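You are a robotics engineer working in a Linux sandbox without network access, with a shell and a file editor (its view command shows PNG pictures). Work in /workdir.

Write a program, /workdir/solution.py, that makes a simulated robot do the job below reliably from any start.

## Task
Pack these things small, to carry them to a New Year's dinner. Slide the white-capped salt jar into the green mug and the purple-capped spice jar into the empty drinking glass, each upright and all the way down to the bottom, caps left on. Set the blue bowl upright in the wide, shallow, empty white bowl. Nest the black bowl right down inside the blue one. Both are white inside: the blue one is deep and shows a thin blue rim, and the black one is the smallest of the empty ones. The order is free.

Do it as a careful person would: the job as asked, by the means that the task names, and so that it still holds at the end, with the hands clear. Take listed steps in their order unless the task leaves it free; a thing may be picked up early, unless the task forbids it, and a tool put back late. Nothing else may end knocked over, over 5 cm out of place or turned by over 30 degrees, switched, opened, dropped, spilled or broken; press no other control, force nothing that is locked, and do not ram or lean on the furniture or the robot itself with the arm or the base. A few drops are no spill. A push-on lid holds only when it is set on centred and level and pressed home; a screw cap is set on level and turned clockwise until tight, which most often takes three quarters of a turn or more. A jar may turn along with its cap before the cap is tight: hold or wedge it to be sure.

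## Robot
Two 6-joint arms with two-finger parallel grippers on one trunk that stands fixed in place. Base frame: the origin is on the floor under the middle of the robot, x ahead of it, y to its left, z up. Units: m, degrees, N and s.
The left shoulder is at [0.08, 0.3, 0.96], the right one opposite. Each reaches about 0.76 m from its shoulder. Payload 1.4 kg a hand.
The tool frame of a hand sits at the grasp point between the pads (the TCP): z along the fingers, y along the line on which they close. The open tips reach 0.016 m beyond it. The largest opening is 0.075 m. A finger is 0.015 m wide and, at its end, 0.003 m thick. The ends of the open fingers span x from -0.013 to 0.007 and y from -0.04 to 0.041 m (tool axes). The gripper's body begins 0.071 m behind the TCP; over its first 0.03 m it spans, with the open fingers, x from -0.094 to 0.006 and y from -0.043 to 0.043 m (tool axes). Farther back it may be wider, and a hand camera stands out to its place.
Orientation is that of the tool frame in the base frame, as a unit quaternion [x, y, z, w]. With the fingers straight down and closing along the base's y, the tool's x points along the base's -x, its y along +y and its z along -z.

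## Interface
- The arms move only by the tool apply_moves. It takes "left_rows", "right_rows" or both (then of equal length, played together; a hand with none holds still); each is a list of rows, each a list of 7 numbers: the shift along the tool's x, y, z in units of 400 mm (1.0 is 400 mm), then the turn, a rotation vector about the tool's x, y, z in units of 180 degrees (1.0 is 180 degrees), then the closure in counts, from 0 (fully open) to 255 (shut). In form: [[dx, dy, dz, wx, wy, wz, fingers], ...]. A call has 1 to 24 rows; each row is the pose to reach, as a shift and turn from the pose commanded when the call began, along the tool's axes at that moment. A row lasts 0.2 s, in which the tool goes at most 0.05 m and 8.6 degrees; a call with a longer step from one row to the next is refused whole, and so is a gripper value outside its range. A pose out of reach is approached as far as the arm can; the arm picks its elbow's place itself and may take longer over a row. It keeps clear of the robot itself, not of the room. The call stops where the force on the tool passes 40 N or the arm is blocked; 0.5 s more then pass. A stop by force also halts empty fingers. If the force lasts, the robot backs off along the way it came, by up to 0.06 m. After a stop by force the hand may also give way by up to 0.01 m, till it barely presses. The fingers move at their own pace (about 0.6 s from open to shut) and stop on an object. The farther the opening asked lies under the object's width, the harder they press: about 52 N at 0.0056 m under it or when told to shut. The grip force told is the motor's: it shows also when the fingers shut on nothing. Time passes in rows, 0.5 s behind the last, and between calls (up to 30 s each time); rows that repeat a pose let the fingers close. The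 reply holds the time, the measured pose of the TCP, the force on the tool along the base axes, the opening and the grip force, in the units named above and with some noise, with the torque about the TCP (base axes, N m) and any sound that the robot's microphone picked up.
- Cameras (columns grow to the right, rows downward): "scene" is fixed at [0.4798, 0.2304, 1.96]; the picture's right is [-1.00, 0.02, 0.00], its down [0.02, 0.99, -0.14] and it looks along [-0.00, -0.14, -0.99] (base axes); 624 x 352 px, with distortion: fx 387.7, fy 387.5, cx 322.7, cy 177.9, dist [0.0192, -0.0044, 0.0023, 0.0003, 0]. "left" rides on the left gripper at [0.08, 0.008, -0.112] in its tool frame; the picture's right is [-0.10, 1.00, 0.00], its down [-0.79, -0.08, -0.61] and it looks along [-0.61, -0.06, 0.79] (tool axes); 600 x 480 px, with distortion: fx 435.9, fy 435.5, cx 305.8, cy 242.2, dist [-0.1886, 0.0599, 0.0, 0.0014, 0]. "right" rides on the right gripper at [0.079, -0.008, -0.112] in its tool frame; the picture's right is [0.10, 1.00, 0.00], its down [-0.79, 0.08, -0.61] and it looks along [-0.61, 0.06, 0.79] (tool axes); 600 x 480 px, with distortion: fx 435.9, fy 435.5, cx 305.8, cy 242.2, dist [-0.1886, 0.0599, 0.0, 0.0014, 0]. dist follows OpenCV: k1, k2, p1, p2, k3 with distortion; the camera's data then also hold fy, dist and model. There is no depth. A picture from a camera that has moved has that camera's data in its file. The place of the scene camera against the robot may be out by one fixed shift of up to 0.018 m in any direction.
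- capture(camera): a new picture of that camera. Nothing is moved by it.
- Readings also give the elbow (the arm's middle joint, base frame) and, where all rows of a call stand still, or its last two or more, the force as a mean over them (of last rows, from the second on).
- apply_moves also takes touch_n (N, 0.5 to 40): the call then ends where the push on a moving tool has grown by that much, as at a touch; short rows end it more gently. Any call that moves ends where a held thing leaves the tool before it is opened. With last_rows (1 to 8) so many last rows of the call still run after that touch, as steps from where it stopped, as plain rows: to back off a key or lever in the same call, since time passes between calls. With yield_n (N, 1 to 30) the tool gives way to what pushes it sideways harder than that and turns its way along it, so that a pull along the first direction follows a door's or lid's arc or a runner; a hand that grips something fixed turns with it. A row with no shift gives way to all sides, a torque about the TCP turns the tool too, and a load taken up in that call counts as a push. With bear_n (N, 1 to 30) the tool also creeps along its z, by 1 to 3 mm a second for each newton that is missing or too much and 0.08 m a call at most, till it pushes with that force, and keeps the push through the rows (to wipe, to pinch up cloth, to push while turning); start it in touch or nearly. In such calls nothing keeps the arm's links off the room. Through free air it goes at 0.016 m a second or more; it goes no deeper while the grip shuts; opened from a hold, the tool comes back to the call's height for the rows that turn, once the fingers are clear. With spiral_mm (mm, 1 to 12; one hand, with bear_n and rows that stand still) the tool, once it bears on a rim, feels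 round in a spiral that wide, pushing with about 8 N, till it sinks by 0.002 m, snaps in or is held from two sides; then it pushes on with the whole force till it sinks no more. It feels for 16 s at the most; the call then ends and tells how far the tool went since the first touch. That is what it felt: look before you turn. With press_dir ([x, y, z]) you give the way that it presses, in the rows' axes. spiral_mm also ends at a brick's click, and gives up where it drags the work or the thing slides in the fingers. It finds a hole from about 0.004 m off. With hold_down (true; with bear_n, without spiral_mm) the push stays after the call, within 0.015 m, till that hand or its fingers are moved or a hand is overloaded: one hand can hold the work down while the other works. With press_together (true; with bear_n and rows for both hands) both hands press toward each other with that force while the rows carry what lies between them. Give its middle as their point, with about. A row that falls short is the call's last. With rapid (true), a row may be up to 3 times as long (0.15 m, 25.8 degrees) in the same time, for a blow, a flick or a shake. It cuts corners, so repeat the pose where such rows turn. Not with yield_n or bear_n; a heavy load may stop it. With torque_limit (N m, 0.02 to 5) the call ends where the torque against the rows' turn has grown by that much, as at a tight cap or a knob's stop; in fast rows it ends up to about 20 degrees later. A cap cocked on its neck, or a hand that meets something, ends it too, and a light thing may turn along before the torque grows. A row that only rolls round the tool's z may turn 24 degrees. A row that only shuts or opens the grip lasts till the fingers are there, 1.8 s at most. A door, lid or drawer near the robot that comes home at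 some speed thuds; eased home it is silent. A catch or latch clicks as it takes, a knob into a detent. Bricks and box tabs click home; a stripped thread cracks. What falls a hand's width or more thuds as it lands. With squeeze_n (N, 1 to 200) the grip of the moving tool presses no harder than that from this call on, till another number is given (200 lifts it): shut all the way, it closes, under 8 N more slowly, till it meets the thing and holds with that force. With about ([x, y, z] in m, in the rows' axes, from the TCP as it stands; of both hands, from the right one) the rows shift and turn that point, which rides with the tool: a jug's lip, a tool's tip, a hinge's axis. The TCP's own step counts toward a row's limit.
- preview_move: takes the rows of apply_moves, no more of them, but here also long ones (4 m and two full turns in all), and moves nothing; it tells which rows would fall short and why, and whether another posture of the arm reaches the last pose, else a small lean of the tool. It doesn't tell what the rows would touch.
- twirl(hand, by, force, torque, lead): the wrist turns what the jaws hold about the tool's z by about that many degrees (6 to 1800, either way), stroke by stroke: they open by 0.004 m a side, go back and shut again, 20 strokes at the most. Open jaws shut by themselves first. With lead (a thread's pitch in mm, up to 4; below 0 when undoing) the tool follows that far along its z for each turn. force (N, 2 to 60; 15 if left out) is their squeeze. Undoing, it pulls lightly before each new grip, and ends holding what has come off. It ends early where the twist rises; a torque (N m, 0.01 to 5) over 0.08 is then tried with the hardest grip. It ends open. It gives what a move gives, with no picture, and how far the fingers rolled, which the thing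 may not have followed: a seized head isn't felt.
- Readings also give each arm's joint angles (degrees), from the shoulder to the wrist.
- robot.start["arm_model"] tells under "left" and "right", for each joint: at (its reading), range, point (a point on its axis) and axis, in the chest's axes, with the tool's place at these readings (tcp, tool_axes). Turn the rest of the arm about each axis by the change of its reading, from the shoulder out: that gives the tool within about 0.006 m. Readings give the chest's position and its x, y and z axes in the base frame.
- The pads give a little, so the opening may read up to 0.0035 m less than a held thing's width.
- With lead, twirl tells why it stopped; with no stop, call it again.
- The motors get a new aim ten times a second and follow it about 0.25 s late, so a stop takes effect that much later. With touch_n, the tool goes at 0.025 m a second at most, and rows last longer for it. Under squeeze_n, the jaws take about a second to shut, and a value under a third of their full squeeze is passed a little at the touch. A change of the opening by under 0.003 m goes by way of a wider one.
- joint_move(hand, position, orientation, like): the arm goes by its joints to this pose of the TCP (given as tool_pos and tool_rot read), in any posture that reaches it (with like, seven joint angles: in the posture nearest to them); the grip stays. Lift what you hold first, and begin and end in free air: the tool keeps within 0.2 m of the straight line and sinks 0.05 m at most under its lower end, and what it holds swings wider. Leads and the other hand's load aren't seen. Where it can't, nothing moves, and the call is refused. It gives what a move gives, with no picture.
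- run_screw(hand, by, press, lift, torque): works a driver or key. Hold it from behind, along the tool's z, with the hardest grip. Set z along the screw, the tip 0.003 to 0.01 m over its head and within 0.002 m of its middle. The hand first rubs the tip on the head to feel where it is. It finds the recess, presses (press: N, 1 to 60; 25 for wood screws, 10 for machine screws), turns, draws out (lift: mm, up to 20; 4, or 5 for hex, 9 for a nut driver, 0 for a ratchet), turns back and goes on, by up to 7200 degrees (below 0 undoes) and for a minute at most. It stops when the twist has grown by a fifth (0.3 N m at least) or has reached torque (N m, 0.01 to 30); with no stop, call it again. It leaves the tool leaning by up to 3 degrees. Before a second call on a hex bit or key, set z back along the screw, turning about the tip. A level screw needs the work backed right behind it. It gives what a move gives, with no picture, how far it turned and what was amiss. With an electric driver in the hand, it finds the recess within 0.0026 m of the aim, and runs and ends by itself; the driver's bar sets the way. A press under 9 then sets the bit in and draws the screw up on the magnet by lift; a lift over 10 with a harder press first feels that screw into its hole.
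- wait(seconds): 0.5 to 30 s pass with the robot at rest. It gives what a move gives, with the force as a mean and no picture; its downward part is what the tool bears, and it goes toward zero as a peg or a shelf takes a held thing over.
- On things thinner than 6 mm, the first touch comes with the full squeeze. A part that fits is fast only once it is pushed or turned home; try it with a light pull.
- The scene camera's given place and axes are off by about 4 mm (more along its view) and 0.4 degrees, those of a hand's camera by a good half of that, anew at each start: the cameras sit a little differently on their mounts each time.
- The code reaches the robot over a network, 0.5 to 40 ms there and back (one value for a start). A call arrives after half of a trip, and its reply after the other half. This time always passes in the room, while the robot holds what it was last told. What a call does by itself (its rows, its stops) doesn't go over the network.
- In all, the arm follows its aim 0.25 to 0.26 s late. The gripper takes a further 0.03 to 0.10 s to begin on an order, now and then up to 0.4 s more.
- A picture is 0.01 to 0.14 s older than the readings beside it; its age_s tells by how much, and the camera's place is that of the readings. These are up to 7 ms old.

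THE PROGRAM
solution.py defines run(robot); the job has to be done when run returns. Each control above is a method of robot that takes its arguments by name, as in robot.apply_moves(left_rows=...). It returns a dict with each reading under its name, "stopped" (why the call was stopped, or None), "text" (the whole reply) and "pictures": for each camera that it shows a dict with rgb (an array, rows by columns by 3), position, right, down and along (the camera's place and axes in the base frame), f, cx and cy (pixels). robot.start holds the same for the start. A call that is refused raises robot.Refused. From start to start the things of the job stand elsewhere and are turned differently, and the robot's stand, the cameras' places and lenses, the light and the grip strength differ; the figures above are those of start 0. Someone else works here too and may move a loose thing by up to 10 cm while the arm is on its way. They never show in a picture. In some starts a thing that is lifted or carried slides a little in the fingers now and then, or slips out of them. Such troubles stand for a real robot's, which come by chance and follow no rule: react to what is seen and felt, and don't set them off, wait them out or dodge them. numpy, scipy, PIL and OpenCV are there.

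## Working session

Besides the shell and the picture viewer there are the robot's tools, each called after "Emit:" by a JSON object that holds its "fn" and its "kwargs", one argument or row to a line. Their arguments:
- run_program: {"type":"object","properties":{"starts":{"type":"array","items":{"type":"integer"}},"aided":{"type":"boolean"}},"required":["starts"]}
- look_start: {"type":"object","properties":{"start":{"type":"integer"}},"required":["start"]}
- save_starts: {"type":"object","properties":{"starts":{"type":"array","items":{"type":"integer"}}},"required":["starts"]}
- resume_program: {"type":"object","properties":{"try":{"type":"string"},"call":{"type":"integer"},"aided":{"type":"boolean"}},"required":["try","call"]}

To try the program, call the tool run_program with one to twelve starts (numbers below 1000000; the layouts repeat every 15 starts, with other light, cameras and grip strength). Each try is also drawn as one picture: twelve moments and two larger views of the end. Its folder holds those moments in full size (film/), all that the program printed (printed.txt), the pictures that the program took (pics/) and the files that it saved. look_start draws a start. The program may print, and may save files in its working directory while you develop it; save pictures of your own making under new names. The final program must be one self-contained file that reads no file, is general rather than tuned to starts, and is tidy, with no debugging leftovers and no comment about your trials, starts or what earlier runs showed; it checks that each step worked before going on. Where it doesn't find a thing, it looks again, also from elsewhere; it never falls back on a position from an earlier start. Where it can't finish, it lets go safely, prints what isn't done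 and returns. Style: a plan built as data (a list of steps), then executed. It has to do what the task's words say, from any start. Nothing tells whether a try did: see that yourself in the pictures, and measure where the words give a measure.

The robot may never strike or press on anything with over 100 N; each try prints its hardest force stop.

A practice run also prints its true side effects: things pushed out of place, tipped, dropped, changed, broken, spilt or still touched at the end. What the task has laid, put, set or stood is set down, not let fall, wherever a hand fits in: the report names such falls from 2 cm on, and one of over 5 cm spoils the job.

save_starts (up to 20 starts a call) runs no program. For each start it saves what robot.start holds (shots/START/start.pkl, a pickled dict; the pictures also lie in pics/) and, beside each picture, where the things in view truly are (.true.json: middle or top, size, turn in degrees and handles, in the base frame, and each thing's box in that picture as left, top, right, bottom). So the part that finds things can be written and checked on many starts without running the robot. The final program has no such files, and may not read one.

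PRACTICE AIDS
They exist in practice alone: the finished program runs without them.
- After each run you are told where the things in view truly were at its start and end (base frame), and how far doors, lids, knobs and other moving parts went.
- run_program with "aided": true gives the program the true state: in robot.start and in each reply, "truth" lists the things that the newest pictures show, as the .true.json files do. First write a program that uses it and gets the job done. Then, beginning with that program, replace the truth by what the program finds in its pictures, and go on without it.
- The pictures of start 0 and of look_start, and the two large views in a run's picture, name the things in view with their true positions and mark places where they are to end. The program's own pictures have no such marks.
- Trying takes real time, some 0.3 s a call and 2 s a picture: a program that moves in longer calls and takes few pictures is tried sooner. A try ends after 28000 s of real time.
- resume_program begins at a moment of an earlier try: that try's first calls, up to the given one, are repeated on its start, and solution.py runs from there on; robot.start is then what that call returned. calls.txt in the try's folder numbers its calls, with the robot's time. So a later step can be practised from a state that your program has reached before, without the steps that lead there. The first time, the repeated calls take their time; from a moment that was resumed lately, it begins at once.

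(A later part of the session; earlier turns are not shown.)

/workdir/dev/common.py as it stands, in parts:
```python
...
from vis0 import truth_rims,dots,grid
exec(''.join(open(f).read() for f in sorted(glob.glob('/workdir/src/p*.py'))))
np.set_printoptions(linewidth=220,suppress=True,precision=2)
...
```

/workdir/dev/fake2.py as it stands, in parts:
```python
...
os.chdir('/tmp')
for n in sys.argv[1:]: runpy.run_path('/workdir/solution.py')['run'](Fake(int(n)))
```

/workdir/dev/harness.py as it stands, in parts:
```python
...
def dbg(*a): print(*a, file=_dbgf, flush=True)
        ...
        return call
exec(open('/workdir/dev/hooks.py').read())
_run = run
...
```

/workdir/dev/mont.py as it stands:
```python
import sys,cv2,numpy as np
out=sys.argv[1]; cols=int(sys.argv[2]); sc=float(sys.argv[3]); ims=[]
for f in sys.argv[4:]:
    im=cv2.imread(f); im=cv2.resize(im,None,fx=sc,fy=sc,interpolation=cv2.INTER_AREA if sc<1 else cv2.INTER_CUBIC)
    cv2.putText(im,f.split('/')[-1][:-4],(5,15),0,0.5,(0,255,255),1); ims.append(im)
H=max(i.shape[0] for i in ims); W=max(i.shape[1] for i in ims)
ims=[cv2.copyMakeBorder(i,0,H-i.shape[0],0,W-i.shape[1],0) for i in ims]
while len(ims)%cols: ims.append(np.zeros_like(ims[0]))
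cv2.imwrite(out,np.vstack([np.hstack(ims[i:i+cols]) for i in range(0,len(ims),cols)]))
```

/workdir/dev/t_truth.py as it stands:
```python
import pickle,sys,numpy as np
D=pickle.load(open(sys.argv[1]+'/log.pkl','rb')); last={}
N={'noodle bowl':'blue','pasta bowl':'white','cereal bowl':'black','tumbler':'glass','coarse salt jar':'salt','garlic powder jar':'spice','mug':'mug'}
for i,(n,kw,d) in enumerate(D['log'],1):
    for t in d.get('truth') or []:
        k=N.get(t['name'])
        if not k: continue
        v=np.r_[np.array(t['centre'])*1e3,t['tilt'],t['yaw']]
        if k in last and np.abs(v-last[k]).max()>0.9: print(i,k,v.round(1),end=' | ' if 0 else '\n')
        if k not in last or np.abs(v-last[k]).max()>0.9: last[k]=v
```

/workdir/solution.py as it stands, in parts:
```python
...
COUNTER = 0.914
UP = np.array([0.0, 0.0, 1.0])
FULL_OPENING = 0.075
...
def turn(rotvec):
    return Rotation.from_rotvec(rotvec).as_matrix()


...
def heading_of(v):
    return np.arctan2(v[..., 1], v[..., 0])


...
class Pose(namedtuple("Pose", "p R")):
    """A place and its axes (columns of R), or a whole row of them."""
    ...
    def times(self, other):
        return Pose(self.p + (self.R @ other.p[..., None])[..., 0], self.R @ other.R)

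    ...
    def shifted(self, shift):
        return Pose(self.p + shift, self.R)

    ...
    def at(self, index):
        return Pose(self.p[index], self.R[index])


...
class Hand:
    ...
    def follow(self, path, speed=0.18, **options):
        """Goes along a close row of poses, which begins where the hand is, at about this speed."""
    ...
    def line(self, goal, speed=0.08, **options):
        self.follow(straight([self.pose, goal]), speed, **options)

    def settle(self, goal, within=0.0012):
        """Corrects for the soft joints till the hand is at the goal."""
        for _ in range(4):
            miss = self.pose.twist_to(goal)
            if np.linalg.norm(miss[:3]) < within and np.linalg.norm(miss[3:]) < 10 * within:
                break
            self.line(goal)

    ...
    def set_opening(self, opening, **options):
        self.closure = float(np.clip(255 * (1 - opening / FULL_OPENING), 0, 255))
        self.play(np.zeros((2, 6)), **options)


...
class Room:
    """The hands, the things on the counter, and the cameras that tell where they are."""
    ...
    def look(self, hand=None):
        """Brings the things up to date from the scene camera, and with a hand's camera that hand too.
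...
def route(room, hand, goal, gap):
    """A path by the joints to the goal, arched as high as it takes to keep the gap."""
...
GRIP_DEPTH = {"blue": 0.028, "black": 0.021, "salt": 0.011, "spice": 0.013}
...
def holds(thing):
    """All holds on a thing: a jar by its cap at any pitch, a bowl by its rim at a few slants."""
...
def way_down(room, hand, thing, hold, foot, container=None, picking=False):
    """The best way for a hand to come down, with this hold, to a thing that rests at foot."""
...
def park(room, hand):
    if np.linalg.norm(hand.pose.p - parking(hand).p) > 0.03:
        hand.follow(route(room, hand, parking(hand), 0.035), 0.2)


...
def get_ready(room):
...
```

```bash
cd /workdir && python3 dev/t_truth.py runs/008_start2 | tr -s ' ' | paste - - - | cut -c1-200; echo; python3 dev/t_truth.py runs/008_start4 | tr -s ' ' | paste - - - | cut -c1-200;  echo; python3 dev/t_truth.py runs/008_start1 | tr -s ' ' | paste - - - | cut -c1-200
```

```text
59 spice [704. 130. 957. 1. -4.]	62 spice [ 699. 132. 1000. 2. -4.]	65 spice [ 637. 264. 1071. 3. -30.]
66 spice [ 637. 265. 1071. 3. -30.]	67 spice [ 637. 264. 1071. 3. -30.]	68 spice [ 634. 266. 1076. 2. -30.]
69 spice [ 636. 267. 1078. 2. -30.]	71 spice [ 637. 267. 1078. 2. -30.]	72 spice [ 636. 265. 1045. 2. -37.]
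73 spice [ 638. 266. 1007. 2. -37.]	75 spice [ 638. 266. 1006. 2. -37.]	76 spice [637. 265. 975. 3. -37.]
77 spice [638. 264. 976. 4. -37.]	78 spice [638. 265. 975. 4. -37.]	79 spice [636. 265. 975. 3. -36.]
80 spice [640. 265. 970. 5. -37.]	83 spice [644. 263. 969. 0. -37.]	98 blue [ 522. -370. 958. 2. 88.]
101 blue [ 494. -370. 963. 13. 86.]	104 blue [ 480. -118. 992. 12. 115.]	107 blue [ 495. -106. 1012. 9. 117.]
108 blue [ 497. -104. 1015. 9. 117.]	109 blue [ 497. -102. 1018. 8. 117.]	110 blue [ 497. -105. 1020. 8. 117.]
113 blue [ 496. -97. 1001. 9. 112.]	114 blue [496. -96. 983. 9. 112.]	117 blue [494. -95. 971. 8. 112.]
118 blue [501. -93. 967. 7. 112.]	121 blue [508. -84. 967. 8. 115.]	122 blue [ 472. -100. 973. 23. 110.]
123 blue [ 472. -101. 972. 23. 110.]	137 black [466. 216. 949. 2. 171.]	140 black [454. 219. 979. 3. 171.]
143 black [ 4.730e+02 -9.700e+01 1.048e+03 1.000e+00 1.110e+02]	146 blue [ 483. -100. 963. 0. 116.]	146 black [ 470. -114. 1025. 11. 141.]
147 black [ 471. -111. 1025. 11. 142.]	148 black [ 469. -107. 1031. 12. 142.]	149 black [ 469. -107. 1033. 12. 142.]
152 black [ 476. -101. 1014. 11. 142.]	153 black [ 480. -103. 980. 9. 142.]	156 blue [ 484. -101. 963. 1. 117.]
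156 black [ 482. -104. 973. 5. 140.]	157 blue [ 486. -101. 963. 0. 118.]	157 black [ 484. -104. 972. 4. 141.]
158 blue [ 487. -101. 963. 0. 118.]	158 black [ 484. -104. 972. 4. 140.]	159 black [ 485. -104. 972. 3. 140.]
163 blue [ 487. -101. 963. 1. 118.]	163 black [491. -99. 973. 6. 138.]	164 blue [ 480. -104. 963. 1. 104.]
164 black [ 483. -100. 974. 4. 120.]	165 blue [ 477. -103. 965. 5. 107.]	165 black [478. -99. 975. 7. 123.]
168 blue [ 481. -106. 963. 0. 102.]	168 black [ 483. -102. 972. 4. 118.]	181 salt [ 665. -292. 955. 3. -90.]
184 salt [ 661. -292. 989. 4. -90.]	187 salt [ 720. -154. 1080. 10. -63.]	190 salt [ 722. -151. 1080. 11. -63.]
191 salt [ 723. -151. 1077. 11. -63.]	192 salt [ 722. -150. 1067. 10. -63.]	193 salt [ 722. -150. 1073. 11. -63.]
196 salt [ 725. -151. 1049. 7. -63.]	197 salt [ 729. -150. 1022. 4. -63.]	200 salt [ 730. -149. 992. 3. -63.]
201 salt [ 729. -150. 979. 2. -63.]	202 salt [ 729. -149. 979. 3. -63.]	204 salt [ 728. -149. 979. 3. -63.]
207 mug [ 715. -157. 961. 0. -159.]		

58 spice [ 695. 172. 957. 1. -131.]	61 spice [ 689. 171. 1005. 3. -131.]	64 spice [ 640. 272. 1071. 3. -108.]
67 spice [ 643. 276. 1081. 3. -107.]	68 spice [ 645. 275. 1071. 2. -107.]	71 spice [ 649. 276. 1039. 2. -107.]
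72 spice [ 655. 275. 993. 6. -107.]	74 spice [ 654. 275. 993. 6. -107.]	75 spice [ 657. 274. 971. 8. -107.]
76 spice [ 658. 273. 971. 8. -106.]	77 spice [ 654. 272. 971. 8. -107.]	78 spice [ 651. 272. 971. 9. -107.]
79 spice [ 652. 272. 970. 7. -107.]	82 spice [ 646. 272. 969. 0. -107.]	100 blue [ 505. -210. 958. 2. 88.]
103 blue [ 480. -215. 963. 13. 86.]	106 blue [492. 29. 995. 15. 112.]	109 blue [ 501. 47. 1005. 10. 116.]
110 blue [ 499. 46. 1019. 8. 116.]	112 blue [ 501. 48. 1027. 7. 116.]	115 blue [ 506. 46. 1008. 9. 122.]
116 blue [507. 45. 980. 9. 123.]	119 blue [506. 44. 967. 8. 121.]	120 blue [504. 43. 967. 7. 121.]
121 blue [503. 42. 968. 7. 121.]	122 blue [503. 44. 972. 7. 121.]	123 blue [510. 49. 966. 6. 121.]
126 blue [518. 53. 967. 8. 121.]	127 blue [484. 37. 973. 26. 127.]	128 blue [487. 31. 973. 23. 125.]
144 black [493. 394. 948. 0. 62.]	147 black [477. 375. 948. 0. 71.]	162 black [477. 375. 949. 2. 70.]
165 black [462. 377. 977. 5. 70.]	168 black [ 490. 36. 1041. 6. 32.]	171 black [ 490. 33. 1048. 7. 32.]
172 black [ 491. 32. 1051. 7. 32.]	175 blue [487. 32. 972. 22. 125.]	175 black [ 494. 33. 1019. 8. 32.]
176 blue [494. 42. 963. 0. 121.]	176 black [494. 37. 979. 7. 33.]	179 blue [498. 41. 963. 0. 120.]
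179 black [498. 35. 975. 7. 32.]	180 blue [499. 41. 963. 0. 121.]	180 black [498. 35. 974. 7. 32.]
181 blue [499. 41. 963. 0. 120.]	186 black [499. 37. 973. 4. 33.]	187 blue [498. 41. 963. 0. 120.]
187 black [498. 36. 973. 4. 32.]	188 blue [497. 41. 963. 0. 121.]	188 black [497. 37. 973. 4. 33.]

61 spice [699. 242. 991. 2. 118.]	64 spice [ 653. 495. 1088. 8. -152.]	67 spice [ 654. 500. 1065. 9. -152.]
68 spice [ 651. 500. 1075. 10. -151.]	69 spice [ 652. 499. 1074. 10. -152.]	72 spice [ 657. 502. 1050. 6. -152.]
73 spice [ 662. 504. 1011. 3. -152.]	76 spice [ 662. 508. 984. 2. -144.]	77 spice [ 661. 507. 970. 1. -144.]
78 spice [ 661. 506. 970. 1. -144.]	79 spice [ 661. 507. 971. 1. -144.]	80 spice [ 661. 507. 974. 2. -144.]
83 spice [ 662. 507. 969. 0. -144.]	91 blue [ 490. -154. 956. 0. -84.]	113 blue [ 492. -154. 957. 1. -84.]
116 blue [ 478. -144. 961. 9. -83.]	119 blue [489. 160. 995. 5. -58.]	122 blue [ 504. 168. 1018. 0. -58.]
123 blue [ 5.08e+02 1.68e+02 1.03e+03 1.00e+00 -5.70e+01]	126 blue [ 510. 167. 1015. 2. -57.]	127 blue [509. 167. 988. 1. -57.]
130 blue [510. 166. 973. 1. -57.]	131 blue [509. 167. 969. 1. -57.]	132 blue [508. 165. 972. 1. -58.]
133 blue [511. 166. 964. 3. -57.]	136 blue [519. 169. 965. 4. -55.]	137 blue [497. 173. 969. 12. -60.]
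138 blue [491. 166. 963. 0. -63.]		
```

```bash
cd /workdir && sed -n '/^MOVE black/,$p' runs/008_start4/debug.txt | grep -v capture | grep -v "^LOOK" | cut -c1-190 | head -64
```

```text
MOVE black left merit 25 pitch 46.0 blue [0.5  0.04 0.94]
== pick
  #133 l n13 t173 d[  24.48 -289.46  172.37] p[ 485.7  322.  1024.8] F[-1.8, -0.1, 0.4] w74.8 g0.0   
     hand corr [-2.04  0.88  0.24] [-0.04  0.08  0.04] whi68/105 blu72/114 bla43/60 mug31/42 gla37/48 sal28/28 spi31/31 pep27/27 || whi3/4 bla92/93 mug29/44 gla14/64 spi89/94
    settled [1.9 2.  2.6] [ 0.2 -0.6 -0.1]
  #136 l n5 t175 d[22.11 -6.2  25.17] p[487.1 322.4 993.1] F[0.5, -0.3, 3.2] w74.8 g0.0   
     hand corr [-0.81 -0.62  0.18] [-0.03  0.11 -0.06] whi65/105 blu72/114 bla44/62 mug32/42 gla38/48 sal28/28 spi31/31 pep27/27 || whi16/16 bla81/88 mug15/23 spi51/68
  #139 l n3 t176 d[ 7.96 -0.01  9.03] p[489.5 323.9 980.9] F[-0.4, -0.8, 1.2] w74.8 g0.1   
    settled [-0.3  0.5  2.3] [ 0.1 -0.6  0.3]
  #140 l n3 t177 d[-0.3  -2.11 -0.65] p[488.9 324.4 975. ] F[2.6, 0.3, 1.4] w74.8 g0.1   
  #141 l n3 t178 d[-1.56  1.72 -1.09] p[487.5 324.7 973.9] F[0.3, -0.7, -0.3] w74.8 g0.1   
  #142 l n3 t180 d[-3.61  0.41 -1.06] p[488.5 325.1 975.1] F[-0.2, 0.1, -1.2] w74.8 g0.0   
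  #143 l n3 t181 d[-2.14  0.02 -1.  ] p[489.4 324.1 976.5] F[-1.0, -1.0, -1.4] w74.8 g0.0   
    settled [-0.1  0.3  0.7] [-0.   0.1  0.1]
  #144 l n2 t183 d[0. 0. 0.] p[489.5 324.  976.9] F[-2.3, 0.5, 1.0] w9.2 g50.1 {'squeeze_n': 50}  
     hand corr [-0.92  0.17 -0.61] [-0.08  0.15 -0.02] grip corr [ 0.9   0.14 -0.91] [ 62.32 -18.11  62.19] whi69/106 blu72/114 bla43/59 mug31/42 gla35/48 sal28/28 spi31/31 pep27/27 || whi9/
  #147 l n8 t187 d[-36.08   9.27 -35.3 ] p[ 488.7  321.7 1026.4] F[0.3, 0.4, -0.1] w0.0 g10.2  stopped in row 8 (left hand): the held thing left the tool; the commanded pose is now the measu
  #148 l n2 t188 d[0. 0. 0.] p[ 488.7  321.7 1026.5] F[-1.2, 0.5, -0.4] w75.0 g0.0   
  #149 l n12 t191 d[ 115.44  161.16 -272.4 ] p[ 216.2  458.3 1161.9] F[-0.1, 1.6, -4.7] w75.0 g0.0   
     whi70/106 blu72/114 bla58/83 mug32/42 gla37/48 sal28/28 spi31/31 pep27/27
MOVE black left merit 25 pitch 46.0 blue [0.5  0.04 0.94]
== pick
  #151 l n12 t194 d[  44.73 -288.93  150.37] p[ 468.5  304.4 1032.6] F[-0.4, 0.1, 2.2] w75.0 g0.1   
     hand corr [-0.51  0.53  1.03] [-0.   -0.06  0.13] whi69/106 blu73/114 bla44/62 mug32/42 gla36/48 sal28/28 spi31/31 pep27/27 || whi30/35 blu0/9 bla90/92 mug56/70 gla44/101 spi97/109
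  #154 l n3 t196 d[ 2.96 -0.43  5.41] p[ 470.3  305.4 1027.4] F[-0.8, -0.8, 0.5] w75.0 g0.1   
    settled [ 0.1 -1.6 -0.6] [-0.3  0.2 -0.1]
  #155 l n5 t197 d[ 23.4 -11.2  23.5] p[471.7 301.6 993.2] F[0.9, -0.2, 2.5] w75.0 g0.0   
     hand corr [-0.5  -0.32  0.21] [0.08 0.07 0.01] whi67/106 blu73/114 bla42/62 mug32/42 gla39/48 sal28/28 spi31/31 pep27/27 || whi40/40 bla82/89 mug15/23 spi77/81
  #158 l n3 t198 d[9.45 2.36 8.49] p[471.6 305.5 979.5] F[-2.4, -0.7, 1.0] w75.0 g0.0   
    settled [-0.  -1.4  3.2] [-0.2 -0.2 -0.2]
  #159 l n3 t200 d[ 1.56 -5.29  1.87] p[472.6 303.1 976. ] F[0.4, -0.3, 2.3] w75.0 g0.0   
  #160 l n3 t201 d[-2.5   3.93 -2.93] p[472.6 305.3 976.4] F[0.9, -1.3, 0.5] w75.0 g0.1   
  #161 l n3 t202 d[-0.42 -1.12 -1.87] p[472.3 304.2 976.3] F[2.0, 0.2, -0.3] w75.0 g0.0   
    settled [-0.7 -0.1  0.4] [-0.2  0.2 -0.2]
  #162 l n2 t204 d[0. 0. 0.] p[471.8 302.6 975.3] F[0.4, 0.3, -0.2] w10.1 g44.9 {'squeeze_n': 50}  
     hand corr [ 0.16 -0.43  0.05] [ 0.01  0.07 -0.02] grip corr [ 1.33  2.53 -4.63] [ 63.   -14.63  60.3 ] whi68/106 blu73/114 bla47/61 mug32/42 gla41/48 sal28/28 spi31/31 pep27/27 || whi33
  #165 l n8 t207 d[-34.56  15.84 -35.38] p[ 458.5  304.5 1004.5] F[-0.8, -0.1, -6.5] w10.1 g44.3   
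     hand corr [-0.57 -0.19 -0.44] [-0.02  0.16 -0.  ] grip corr [ 0.56  0.24 -3.26] [-0.29  2.18  0.26] whi69/107 blu72/114 bla52/63 mug31/42 gla37/48 sal28/28 spi31/31 pep27/27 || whi40/44
== place
  #168 l n19 t211 d[-104.32 -299.94 -107.24] p[ 442.9  -13.6 1083.8] F[-0.5, 1.5, -3.8] w4.6 g48.2   
     hand corr [-0.03 -0.29  1.57] [-0.12 -0.17 -0.05] grip corr [ 1.67 -0.78  3.06] [ 0.47 -0.68 -0.11] whi65/103 blu51/92 bla73/76 mug32/42 gla40/48 sal28/28 spi31/31 pep27/27 || whi1/2 bl
  #171 l n3 t213 d[-11.67   4.59  -9.29] p[ 444.   -14.4 1091.9] F[-2.7, 2.5, -6.8] w4.6 g48.0   
  #172 l n3 t214 d[-5.36  2.09 -1.57] p[ 445.1  -15.  1095.9] F[-0.5, 1.5, -5.8] w4.6 g47.8   
    settled [1.  0.1 1.1] [-0.2 -0.2 -0.2]
     hand corr [-1.25 -1.09 -1.62] [ 0.12  0.19 -0.18] grip corr [-4.94  1.51  0.66] [-0.53 -2.79  0.57] whi62/102 blu49/83 bla68/76 mug31/42 gla40/48 sal28/28 spi31/31 pep27/27 || blu1/62 m
  #175 l n8 t216 d[33.41 -6.68 28.35] p[ 450.3  -15.  1064.2] F[1.3, -1.6, -0.9] w4.6 g48.3   
  #176 l n6 t218 d[24.42 -7.3  16.8 ] p[ 449.3  -13.6 1024.3] F[3.2, -2.9, -1.6] w4.6 g47.7   
     hand corr [ 0.75  0.51 -0.25] [0.03 0.1  0.07] grip corr [ 1.39 -0.68  0.19] [ 0.39  0.39 -0.68] whi62/106 blu45/89 bla70/70 mug31/42 gla36/48 sal28/28 spi31/31 pep27/27 || whi9/23 blu3
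  #179 l n4 t220 d[15.64 -4.34  9.46] p[ 450.4  -15.  1017.5] F[3.0, -3.3, 2.1] w4.6 g47.7   
  #180 l n4 t221 d[18.44 -2.5   7.93] p[ 451.5  -13.7 1015.8] F[-4.7, 2.7, -0.5] w4.6 g48.0   
  #181 l n3 t222 d[ 9.95 -7.29  1.37] p[ 451.   -14.3 1015.1] F[-1.4, 0.9, 1.4] w4.6 g47.4   
  #182 l n3 t223 d[10.33 -2.15  1.52] p[ 450.6  -14.4 1014.7] F[-2.7, 1.2, 2.5] w4.6 g47.5   
    settled [-4.7  2.4 -8.7] [ 1.   1.9 -0.1]
  #183 l n10 t226 d[0. 0. 0.] p[ 450.4  -14.4 1014.4] F[-1.4, 0.9, 2.8] w4.6 g48.1 {'bear_n': 2}  
     hand corr [ 1.27 -0.33  1.03] [-0.18 -0.17  0.04] grip corr [ 1.77 -1.23  0.1 ] [ 0.9   1.03 -0.22] whi66/108 blu47/90 bla70/70 mug32/42 gla38/48 sal28/28 spi31/31 pep27/27 || whi13/29 
  #186 l n2 t227 d[0. 0. 0.] p[ 448.2  -13.1 1010.7] F[-1.2, 1.2, 2.4] w13.7 g0.1   
  #187 l n8 t229 d[ -5.45   1.02 -46.29] p[ 421.6    3.6 1028.1] F[4.0, -2.8, 1.6] w13.7 g0.1   
  #188 l n2 t231 d[0. 0. 0.] p[ 424.     3.8 1028.9] F[2.3, -1.5, 1.3] w75.0 g0.0   
     hand corr [ 1.93 -0.62 -0.73] [-0.13 -0.09  0.18] whi74/106 blu52/95 bla64/77 mug32/42 gla39/48 sal28/28 spi31/31 pep27/27 || whi13/30 blu19/82 bla25/108 mug74/79 sal33/60 pep18/26
  #191 l n19 t235 d[ 234.69  231.36 -401.18] p[ 219.5  466.1 1167.1] F[-0.1, -0.9, 1.1] w75.0 g0.1   
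     whi70/118 blu57/114 bla67/88 mug32/42 gla35/48 sal28/28 spi31/31 pep27/27
MOVE salt right merit 19 pitch 72.0 mug [ 0.72 -0.03  0.92]
== pick
  #193 r n19 t240 d[ 24.79 501.91 167.43] p[ 658.  -193.3 1059.7] F[-3.3, -0.1, 1.8] w75.0 g0.2   
```

```bash
cd /workdir && cat > dev/replay.py <<'EOF'
"""Loads a try's log with its pictures put back in."""
import pickle,glob,cv2,os
def load(run):
    D=pickle.load(open(f'/workdir/runs/{run}/log.pkl','rb')); F={c:sorted(glob.glob(f'/workdir/runs/{run}/pics/*_{c}.png'))[1:] for c in('scene','left','right')}
    for n,kw,d in D['log']:
        for c,p in (d.get('pictures') or {}).items(): p['file']=F[c].pop(0) if F[c] else None
    return D
def pic(D,call):
    (c,p),=D['log'][call-1][2]['pictures'].items(); p=dict(p); p['rgb']=cv2.imread(p['file'])[...,::-1]; return c,p
if __name__=='__main__':
    import sys; D=load(sys.argv[1]); print(' '.join(pic(D,int(c))[1]['file'] for c in sys.argv[2:]))
EOF
python3 dev/mont.py view/m.png 2 1.1 $(python3 dev/replay.py 008_start2 103 139 145 151); ls runs/008_start2/pics/*.png | wc -l
```

```text
93
```

View /workdir/view/m.png

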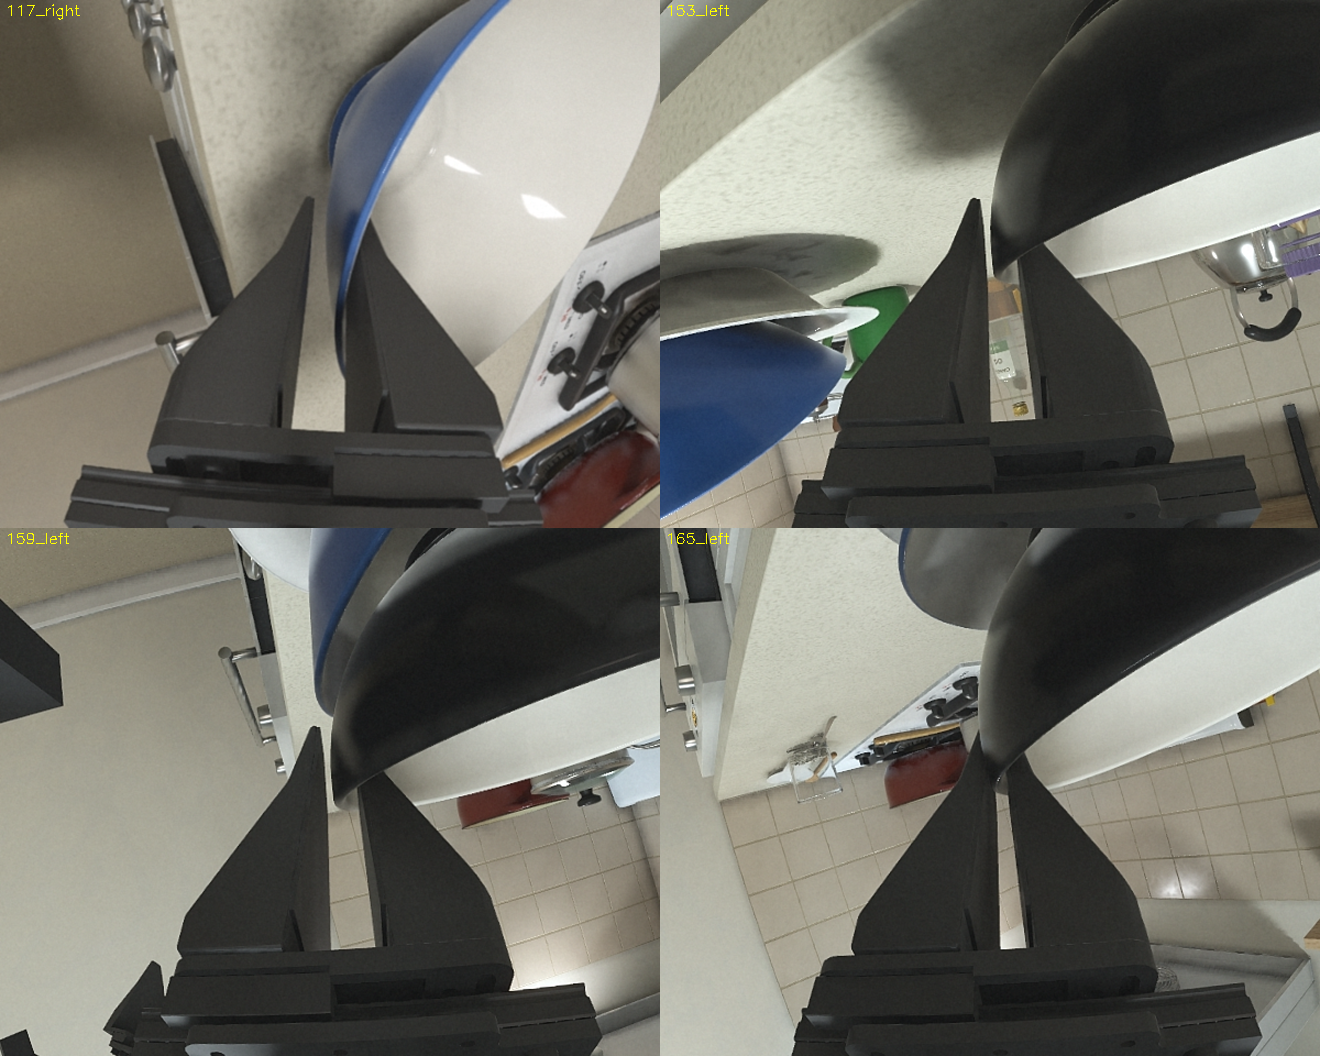

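```bash
cd /workdir
cat > dev/build.py <<'EOF'
import glob,sys
s=''.join(open(f).read() for f in sorted(glob.glob('/workdir/src/p*.py')))
for a in sys.argv[1:]:
    if a.endswith('.py'): s+='\n'+open('/workdir/dev/'+a).read()
if 'final' not in sys.argv: s+=open('/workdir/dev/harness.py').read().replace("exec(open('/workdir/dev/hooks.py').read())",open('/workdir/dev/hooks.py').read())
open('/workdir/solution.py','w').write(s); print(len(s.splitlines()),'lines')
EOF
cat > dev/x1.py <<'EOF'
def run(robot):
    room = Room(robot); get_ready(room)
    for name, key, hand, index in (("blue", "noodle bowl", room.hands[1], 0), ("black", "cereal bowl", room.hands[0], 0)):
        thing = room.things[name]; T = lambda: TAP.truth[key]
        bias = thing.foot[:2] - np.array(T()['centre'][:2]); d0 = GRIP_DEPTH[name]
        ways = [way_down(room, hand, thing, holds(thing).at(i), thing.foot, picking=True) for i in (0, 3)]
        index = 3 * int(ways[1].merit > ways[0].merit); way = ways[index // 3].poses
        hand.follow(route(room, hand, way.at(0), 0.02)); room.look(hand)
        spin0 = way.at(3).R @ holds(thing).at(index).R.T
        for az, depth in [(a, d0) for a in range(-16, 17, 4)] + [(0, d) for d in (.010, .015, .020, .028, .035)]:
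            GRIP_DEPTH[name] = depth
            foot = np.r_[np.array(T()['centre'][:2]) + bias, COUNTER]
            pose = Pose(foot, turn(np.radians(az) * UP) @ spin0).times(holds(thing).at(index))
            try:
                hand.settle(pose, 0.002); c0 = T()
                hand.set_opening(0.0, squeeze_n=15); w1 = hand.opening
                hand.set_opening(0.0, squeeze_n=50)
                phase = (np.degrees(heading_of(pose.p - foot)) - T()['yaw']) % 360
                dbg('PROBE', name, az, depth, 'phase', round(phase), 'w', w1, hand.opening, 'shift', (np.array(T()['centre']) - c0['centre']) * 1e3, 'tilt', T()['tilt'], 'yaw', T()['yaw'] - c0['yaw'])
                hand.set_opening(0.05)
            except Trouble as t: dbg('PROBE', t)
        hand.set_opening(FULL_OPENING); hand.line(hand.pose.shifted(0.04 * UP)); thing.pose = Pose(foot, np.eye(3)); park(room, hand)
EOF
python3 dev/build.py x1.py
```

```text
1469 lines
```

Emit:
{"fn": "run_program", "kwargs": {
  "starts": [2],
  "aided": true
}}

```text
start 2: the program ran to its end; ended at 347 s after 199 calls; force stops 0; side effects: none; picture: runs/009_start2/film.png
truly, at the start (base frame, m): coarse salt jar middle [0.665, -0.29, 0.954], turned -90.0 degrees; mug middle [0.714, -0.156, 0.961], turned -159.0 degrees; garlic powder jar middle [0.704, 0.131, 0.957], turned -4.0 degrees; tumbler middle [0.635, 0.268, 0.96], turned -2.0 degrees; noodle bowl middle [0.52, -0.37, 0.956], turned 89.0 degrees; pasta bowl middle [0.497, -0.101, 0.936], turned -84.0 degrees; cereal bowl middle [0.469, 0.215, 0.948], turned 168.0 degrees; top drawer middle [0.628, -0.349, 0.784], slid to 0.0 (shut 0.0, open 0.475); coarse salt cap middle [0.665, -0.29, 0.989], turned -90.0 degrees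; second drawer middle [0.628, -0.349, 0.639], slid to 0.0 (shut 0.0, open 0.475); pan cupboard door middle [0.429, 0.141, 0.513], turned to 0.0 degrees (shut 0.0, open 108.0); black pepper jar middle [0.725, -0.365, 0.957], turned -70.0 degrees; black pepper cap middle [0.725, -0.365, 0.995], turned -70.0 degrees; garlic powder cap middle [0.704, 0.131, 0.995], turned -4.0 degrees
truly, at the end (base frame, m): coarse salt jar middle [0.665, -0.29, 0.954], turned -90.0 degrees; mug middle [0.714, -0.156, 0.961], turned -159.0 degrees; garlic powder jar middle [0.704, 0.131, 0.957], turned -4.0 degrees; tumbler middle [0.635, 0.268, 0.96], turned -2.0 degrees; noodle bowl middle [0.54, -0.374, 0.956], turned 81.0 degrees; pasta bowl middle [0.497, -0.101, 0.936], turned -84.0 degrees; cereal bowl middle [0.468, 0.224, 0.948], turned 172.0 degrees
truly, parts that move: top drawer slides from 0 (shut) to 475 (open) mm: 0 at the start, 0 to 0 on the way, 0 at the end; second drawer slides from 0 (shut) to 475 (open) mm: 0 at the start, 0 to 0 on the way, 0 at the end; pan cupboard door turns from 0 (shut) to 108 (open) degrees: 0 at the start, 0 to 0 on the way, 0 at the end; rear left burner knob turns from 0 (shut) to 150 (open) degrees: 0 at the start, 0 to 0 on the way, 0 at the end; pepper mill crank turns from 0 (shut) to 360 (open) degrees: 0 at the start, 0 to 0 on the way, 0 at the end; oven mode dial turns from 0 (shut) to 270 (open) degrees: 0 at the start, 0 to 0 on the way, 0 at the end
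```

```bash
cd /workdir && grep PROBE runs/009_start2/debug.txt; tail -3 runs/009_start2/debug.txt
```

```text
PROBE blue -16 0.028 phase 65 w 0.0124 0.0109 shift [ 3. -2.  2.] tilt 3 yaw -2.0
PROBE blue -12 0.028 phase 69 w 0.0124 0.0121 shift [1. 0. 1.] tilt 0 yaw 0.0
PROBE blue -8 0.028 phase 73 w 0.0124 0.0124 shift [ 2. -1.  1.] tilt 0 yaw 0.0
PROBE blue -4 0.028 phase 76 w 0.0133 0.0127 shift [4. 0. 1.] tilt 1 yaw 1.0
PROBE blue 0 0.028 phase 81 w 0.0133 0.0121 shift [ 4. -1.  2.] tilt 2 yaw -1.0
PROBE blue 4 0.028 phase 85 w 0.0118 0.0109 shift [ 3. -1.  2.] tilt 3 yaw 0.0
PROBE blue 8 0.028 phase 89 w 0.0121 0.0118 shift [1. 0. 1.] tilt 0 yaw 0.0
PROBE blue 12 0.028 phase 92 w 0.013 0.0124 shift [1. 0. 1.] tilt 0 yaw 1.0
PROBE blue 16 0.028 phase 96 w 0.013 0.0127 shift [2. 0. 1.] tilt 1 yaw 0.0
PROBE blue 0 0.01 phase 88 w 0.0034 0.0034 shift [ 1. -3.  1.] tilt 0 yaw -5.0
PROBE blue 0 0.015 phase 88 w 0.0109 0.0102 shift [2. 0. 1.] tilt 0 yaw -1.0
PROBE blue 0 0.02 phase 87 w 0.0109 0.0105 shift [3. 0. 1.] tilt 1 yaw 0.0
PROBE blue 0 0.028 phase 87 w 0.0115 0.0109 shift [ 2. -1.  1.] tilt 1 yaw -1.0
PROBE blue 0 0.035 phase 86 w 0.0121 0.0118 shift [1. 0. 1.] tilt 0 yaw 0.0
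PROBE black -16 0.021 phase 343 w 0.005 0.0047 shift [1. 0. 2.] tilt 3 yaw -1.0
PROBE black -12 0.021 phase 348 w 0.004 0.0034 shift [1. 0. 1.] tilt 2 yaw -1.0
PROBE black -8 0.021 phase 349 w 0.0053 0.005 shift [0. 2. 0.] tilt 0 yaw 3.0
PROBE black -4 0.021 phase 352 w 0.0053 0.005 shift [1. 0. 1.] tilt 1 yaw 1.0
PROBE black 0 0.021 phase 356 w 0.0056 0.0053 shift [0. 1. 1.] tilt 2 yaw 0.0
PROBE black 4 0.021 phase 360 w 0.0053 0.0047 shift [3. 0. 2.] tilt 3 yaw 0.0
PROBE black 8 0.021 phase 6 w 0.0037 0.0034 shift [2. 0. 2.] tilt 4 yaw -2.0
PROBE black 12 0.021 phase 9 w 0.0047 0.0043 shift [1. 1. 1.] tilt 1 yaw 1.0
PROBE black 16 0.021 phase 11 w 0.0056 0.0053 shift [-2.  1.  0.] tilt 0 yaw 2.0
PROBE black 0 0.01 phase 354 w 0.0047 0.0043 shift [2. 2. 1.] tilt 1 yaw 2.0
PROBE black 0 0.015 phase 353 w 0.005 0.0047 shift [2. 1. 1.] tilt 3 yaw 1.0
PROBE black 0 0.02 phase 351 w 0.005 0.0047 shift [0. 1. 0.] tilt 1 yaw 1.0
PROBE black 0 0.028 phase 349 w 0.0109 0.0105 shift [-1.  0.  1.] tilt 1 yaw 0.0
PROBE black 0 0.035 phase 351 w 0.0121 0.0115 shift [ 1. -3.  1.] tilt 1 yaw -3.0
  #198 l n5 t342 d[ -0.22  12.37 -37.36] p[ 404.1  247.3 1004.1] F[-2.2, 0.0, -3.9] w74.7 g0.0   
  #199 l n22 t347 d[ 168.24 -164.58 -222.83] p[ 221.7  463.  1167.5] F[0.6, 1.5, 0.7] w74.7 g0.1   
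cpu 12.581510881
```

```bash
cd /workdir
cd runs/008_start2 && python3 ../../dev/mont.py ../../view/m.png 3 0.75 look064h.jpg look071h.jpg look075h.jpg look172h.jpg look175h.jpg look183h.jpg look189h.jpg look199h.jpg look211h.jpg
```

```text
(no output)
```

View /workdir/view/m.png

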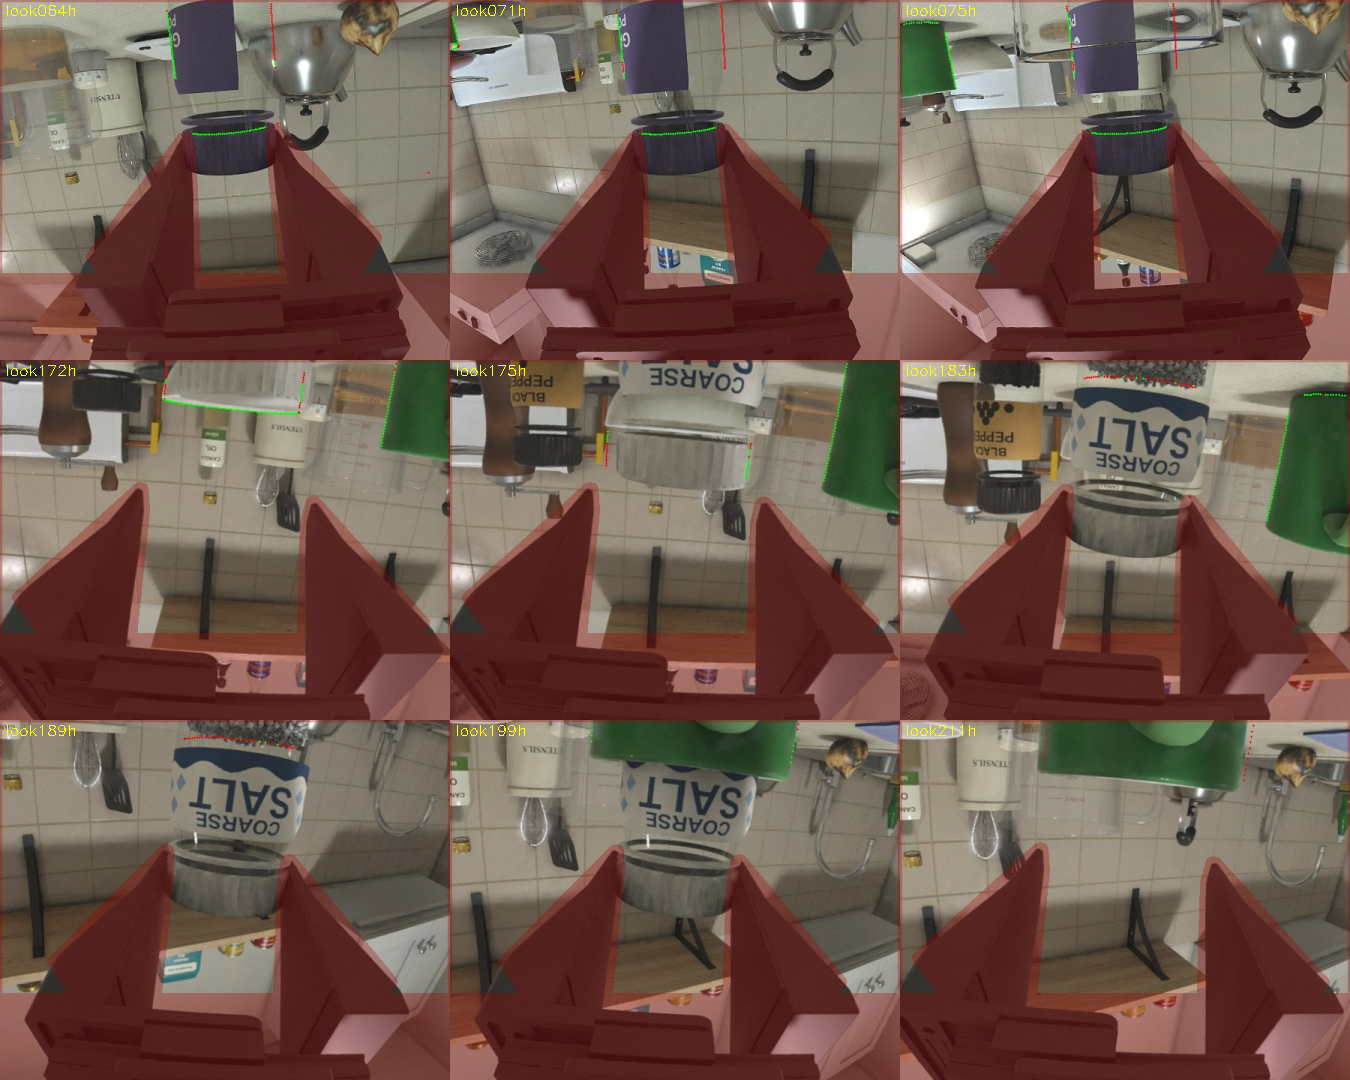

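```bash
cd /workdir && sed -n '/^MOVE salt/,$p' runs/008_start4/debug.txt | grep -v capture | cut -c1-200 | head -8; echo; sed -n '/^MOVE blue/,$p' runs/008_start1/debug.txt | grep -v capture | grep -v "^LOOK moved=set" | cut -c1-170 | head -24; tail -22 runs/008_start1/debug.txt | grep "#" | cut -c1-170; cd runs; python3 ../dev/mont.py ../view/m.png 2 1 008_start4/look195s.jpg 008_start4/look195h.jpg 008_start2/look189s.jpg 008_start2/look213s.jpg
```

```text
MOVE salt right merit 19 pitch 72.0 mug [ 0.72 -0.03  0.92]
== pick
  #193 r n19 t240 d[ 24.79 501.91 167.43] p[ 658.  -193.3 1059.7] F[-3.3, -0.1, 1.8] w75.0 g0.2   
LOOK moved=set() white[ 1.8 -2.5  0.2] blue[ 1.9 -2.2  4.6] black[ 2.5 -0.3 -2.2]tilt0.7/4 mug[ 2.4 -3.8 -1.2] glass[ 3.5 -1.3 -0.5] salt[ 1.6 -3.3  0.4] spice[ 2.  -0.8 -0.1]
     hand corr [ 0.86 -0.37  0.16] [-0.   -0.1   0.01] whi71/118 blu58/114 bla70/88 mug32/42 gla36/48 sal16/24 spi31/31 pep27/27 || mug27/27 sal40/114
    settled [-0.7  1.8 -3.3] [-0.1  0.1  0.6]
  #196 r n6 t242 d[36.29  0.64  9.52] p[ 659.9 -189.9 1027.9] F[2.2, 0.3, 1.6] w75.0 g0.1   
LOOK moved={'salt'} white[ 1.8 -2.6  0.3] blue[ 1.9 -2.3  4.6] black[ 2.5 -0.4 -2.1]tilt0.7/4 mug[ 2.1 -3.4 -1.2] glass[ 3.4 -1.1 -0.5] salt[ 1.6 -3.3  0.4] spice[ 2.1 -0.9 -0.1]

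MOVE blue left merit 25 pitch 31.0 white [0.52 0.17 0.92]
== pick
  #90 l n14 t129 d[ -27.83 -233.02   67.29] p[ 418.9  325.2 1118.3] F[-4.4, 2.2, -6.4] w75.1 g0.1   
  #91 l n14 t132 d[-231.25 -259.05   81.64] p[ 437.3  -18.1 1039. ] F[-2.4, 3.2, -1.2] w75.1 g0.1   
LOOK moved={'glass', 'blue'} white[ 9.3 -1.4  1.3] blue[11.1 -2.   0.6] black[ 7.7 -0.7 -0. ] mug[12.1  0.3  0.4] glass[ 9.5  0.5 -0.3] salt[11.1 -1.1 -0.5] spice[ 6.4  0
     hand corr [ 0.3  -1.69  2.5 ] [-0.32 -0.44 -0.13] whi79/80 blu61/63 bla36/56 mug42/46 gla16/48 sal28/28 spi27/27 pep26/26 || whi1/1 blu123/123
  #94 l n2 t134 d[0. 0. 0.] p[ 437.2  -18.2 1039. ] F[-2.3, 3.0, -1.4] w75.1 g0.0   
  #95 l n14 t137 d[ 232.99 -180.86 -201.2 ] p[ 423.1  320.2 1121. ] F[2.5, -0.9, 1.0] w75.1 g0.1   
  #96 l n14 t141 d[ 187.34  -18.37 -150.59] p[ 218.3  452.8 1157.4] F[2.3, -1.4, 0.8] w75.1 g0.0   
LOOK moved={'glass'} white[ 9.5 -1.2  1.3] blue[11.  -2.5  0.6] black[ 7.7 -0.7 -0. ] mug[12.   0.2  0.4] glass[ 9.5  0.5 -0.3] salt[11.1 -1.2 -0.5] spice[ 6.7  0.3 -0.2]
     whi89/91 blu67/74 bla36/56 mug42/46 gla17/48 sal28/28 spi27/27 pep26/26
MOVE blue left merit 25 pitch 53.0 white [0.52 0.17 0.92]
== pick
  #98 l n15 t145 d[ -36.69 -370.88   26.06] p[ 493.5  202.9 1156.8] F[-2.5, 1.2, -0.9] w75.1 g0.1   
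  #99 l n15 t148 d[ -85.61 -387.45   72.8 ] p[ 423.4 -174.1 1042.5] F[-5.4, 10.6, -4.2] w75.1 g0.2   
LOOK moved={'glass'} white[ 9.5 -1.3  1.2] blue[10.6 -2.4  0.6] black[ 7.7 -0.7 -0. ] mug[12.1  0.3  0.4] glass[ 9.5  0.5 -0.3] salt[11.1 -1.2 -0.5] spice[ 6.9  0.2 -0.2]
     hand corr [ 1.13 -0.07 -0.43] [0.15 0.03 0.01] whi88/91 blu54/59 bla35/56 mug42/46 gla16/48 sal28/28 spi27/27 pep26/26 || blu65/77
  #102 l n3 t150 d[ 2.96 -8.75 -0.8 ] p[ 418.9 -173.  1025.3] F[-0.2, 0.0, 0.4] w75.1 g0.0   
  #103 l n3 t151 d[-4.24  3.47 -8.3 ] p[ 416.5 -172.3 1030.8] F[3.3, -3.9, -0.2] w75.1 g0.1   
  #104 l n3 t152 d[-1.14  6.59 -3.35] p[ 418.1 -170.2 1036.5] F[5.9, -10.2, 3.0] w75.1 g0.0   
    settled [-0.8 -1.9 -0.5] [ 0.1 -0.1 -0.1]
  #105 l n5 t154 d[ 16.63 -18.48  20.42] p[ 417.1 -171.7 1006.4] F[1.5, -0.7, -0.2] w75.1 g0.0   
LOOK moved={'glass'} white[ 9.5 -1.3  1.2] blue[10.8 -2.6  0.6] black[ 7.7 -0.6 -0.1] mug[12.1  0.3  0.4] glass[ 9.5  0.5 -0.3] salt[11.1 -1.2 -0.5] spice[ 6.9  0.4 -0.2]
     hand corr [ 0.28  0.05 -0.9 ] [ 0.33 -0.04 -0.05] whi88/91 blu49/60 bla36/56 mug42/46 gla19/48 sal28/28 spi27/27 pep26/26 || blu70/88
```

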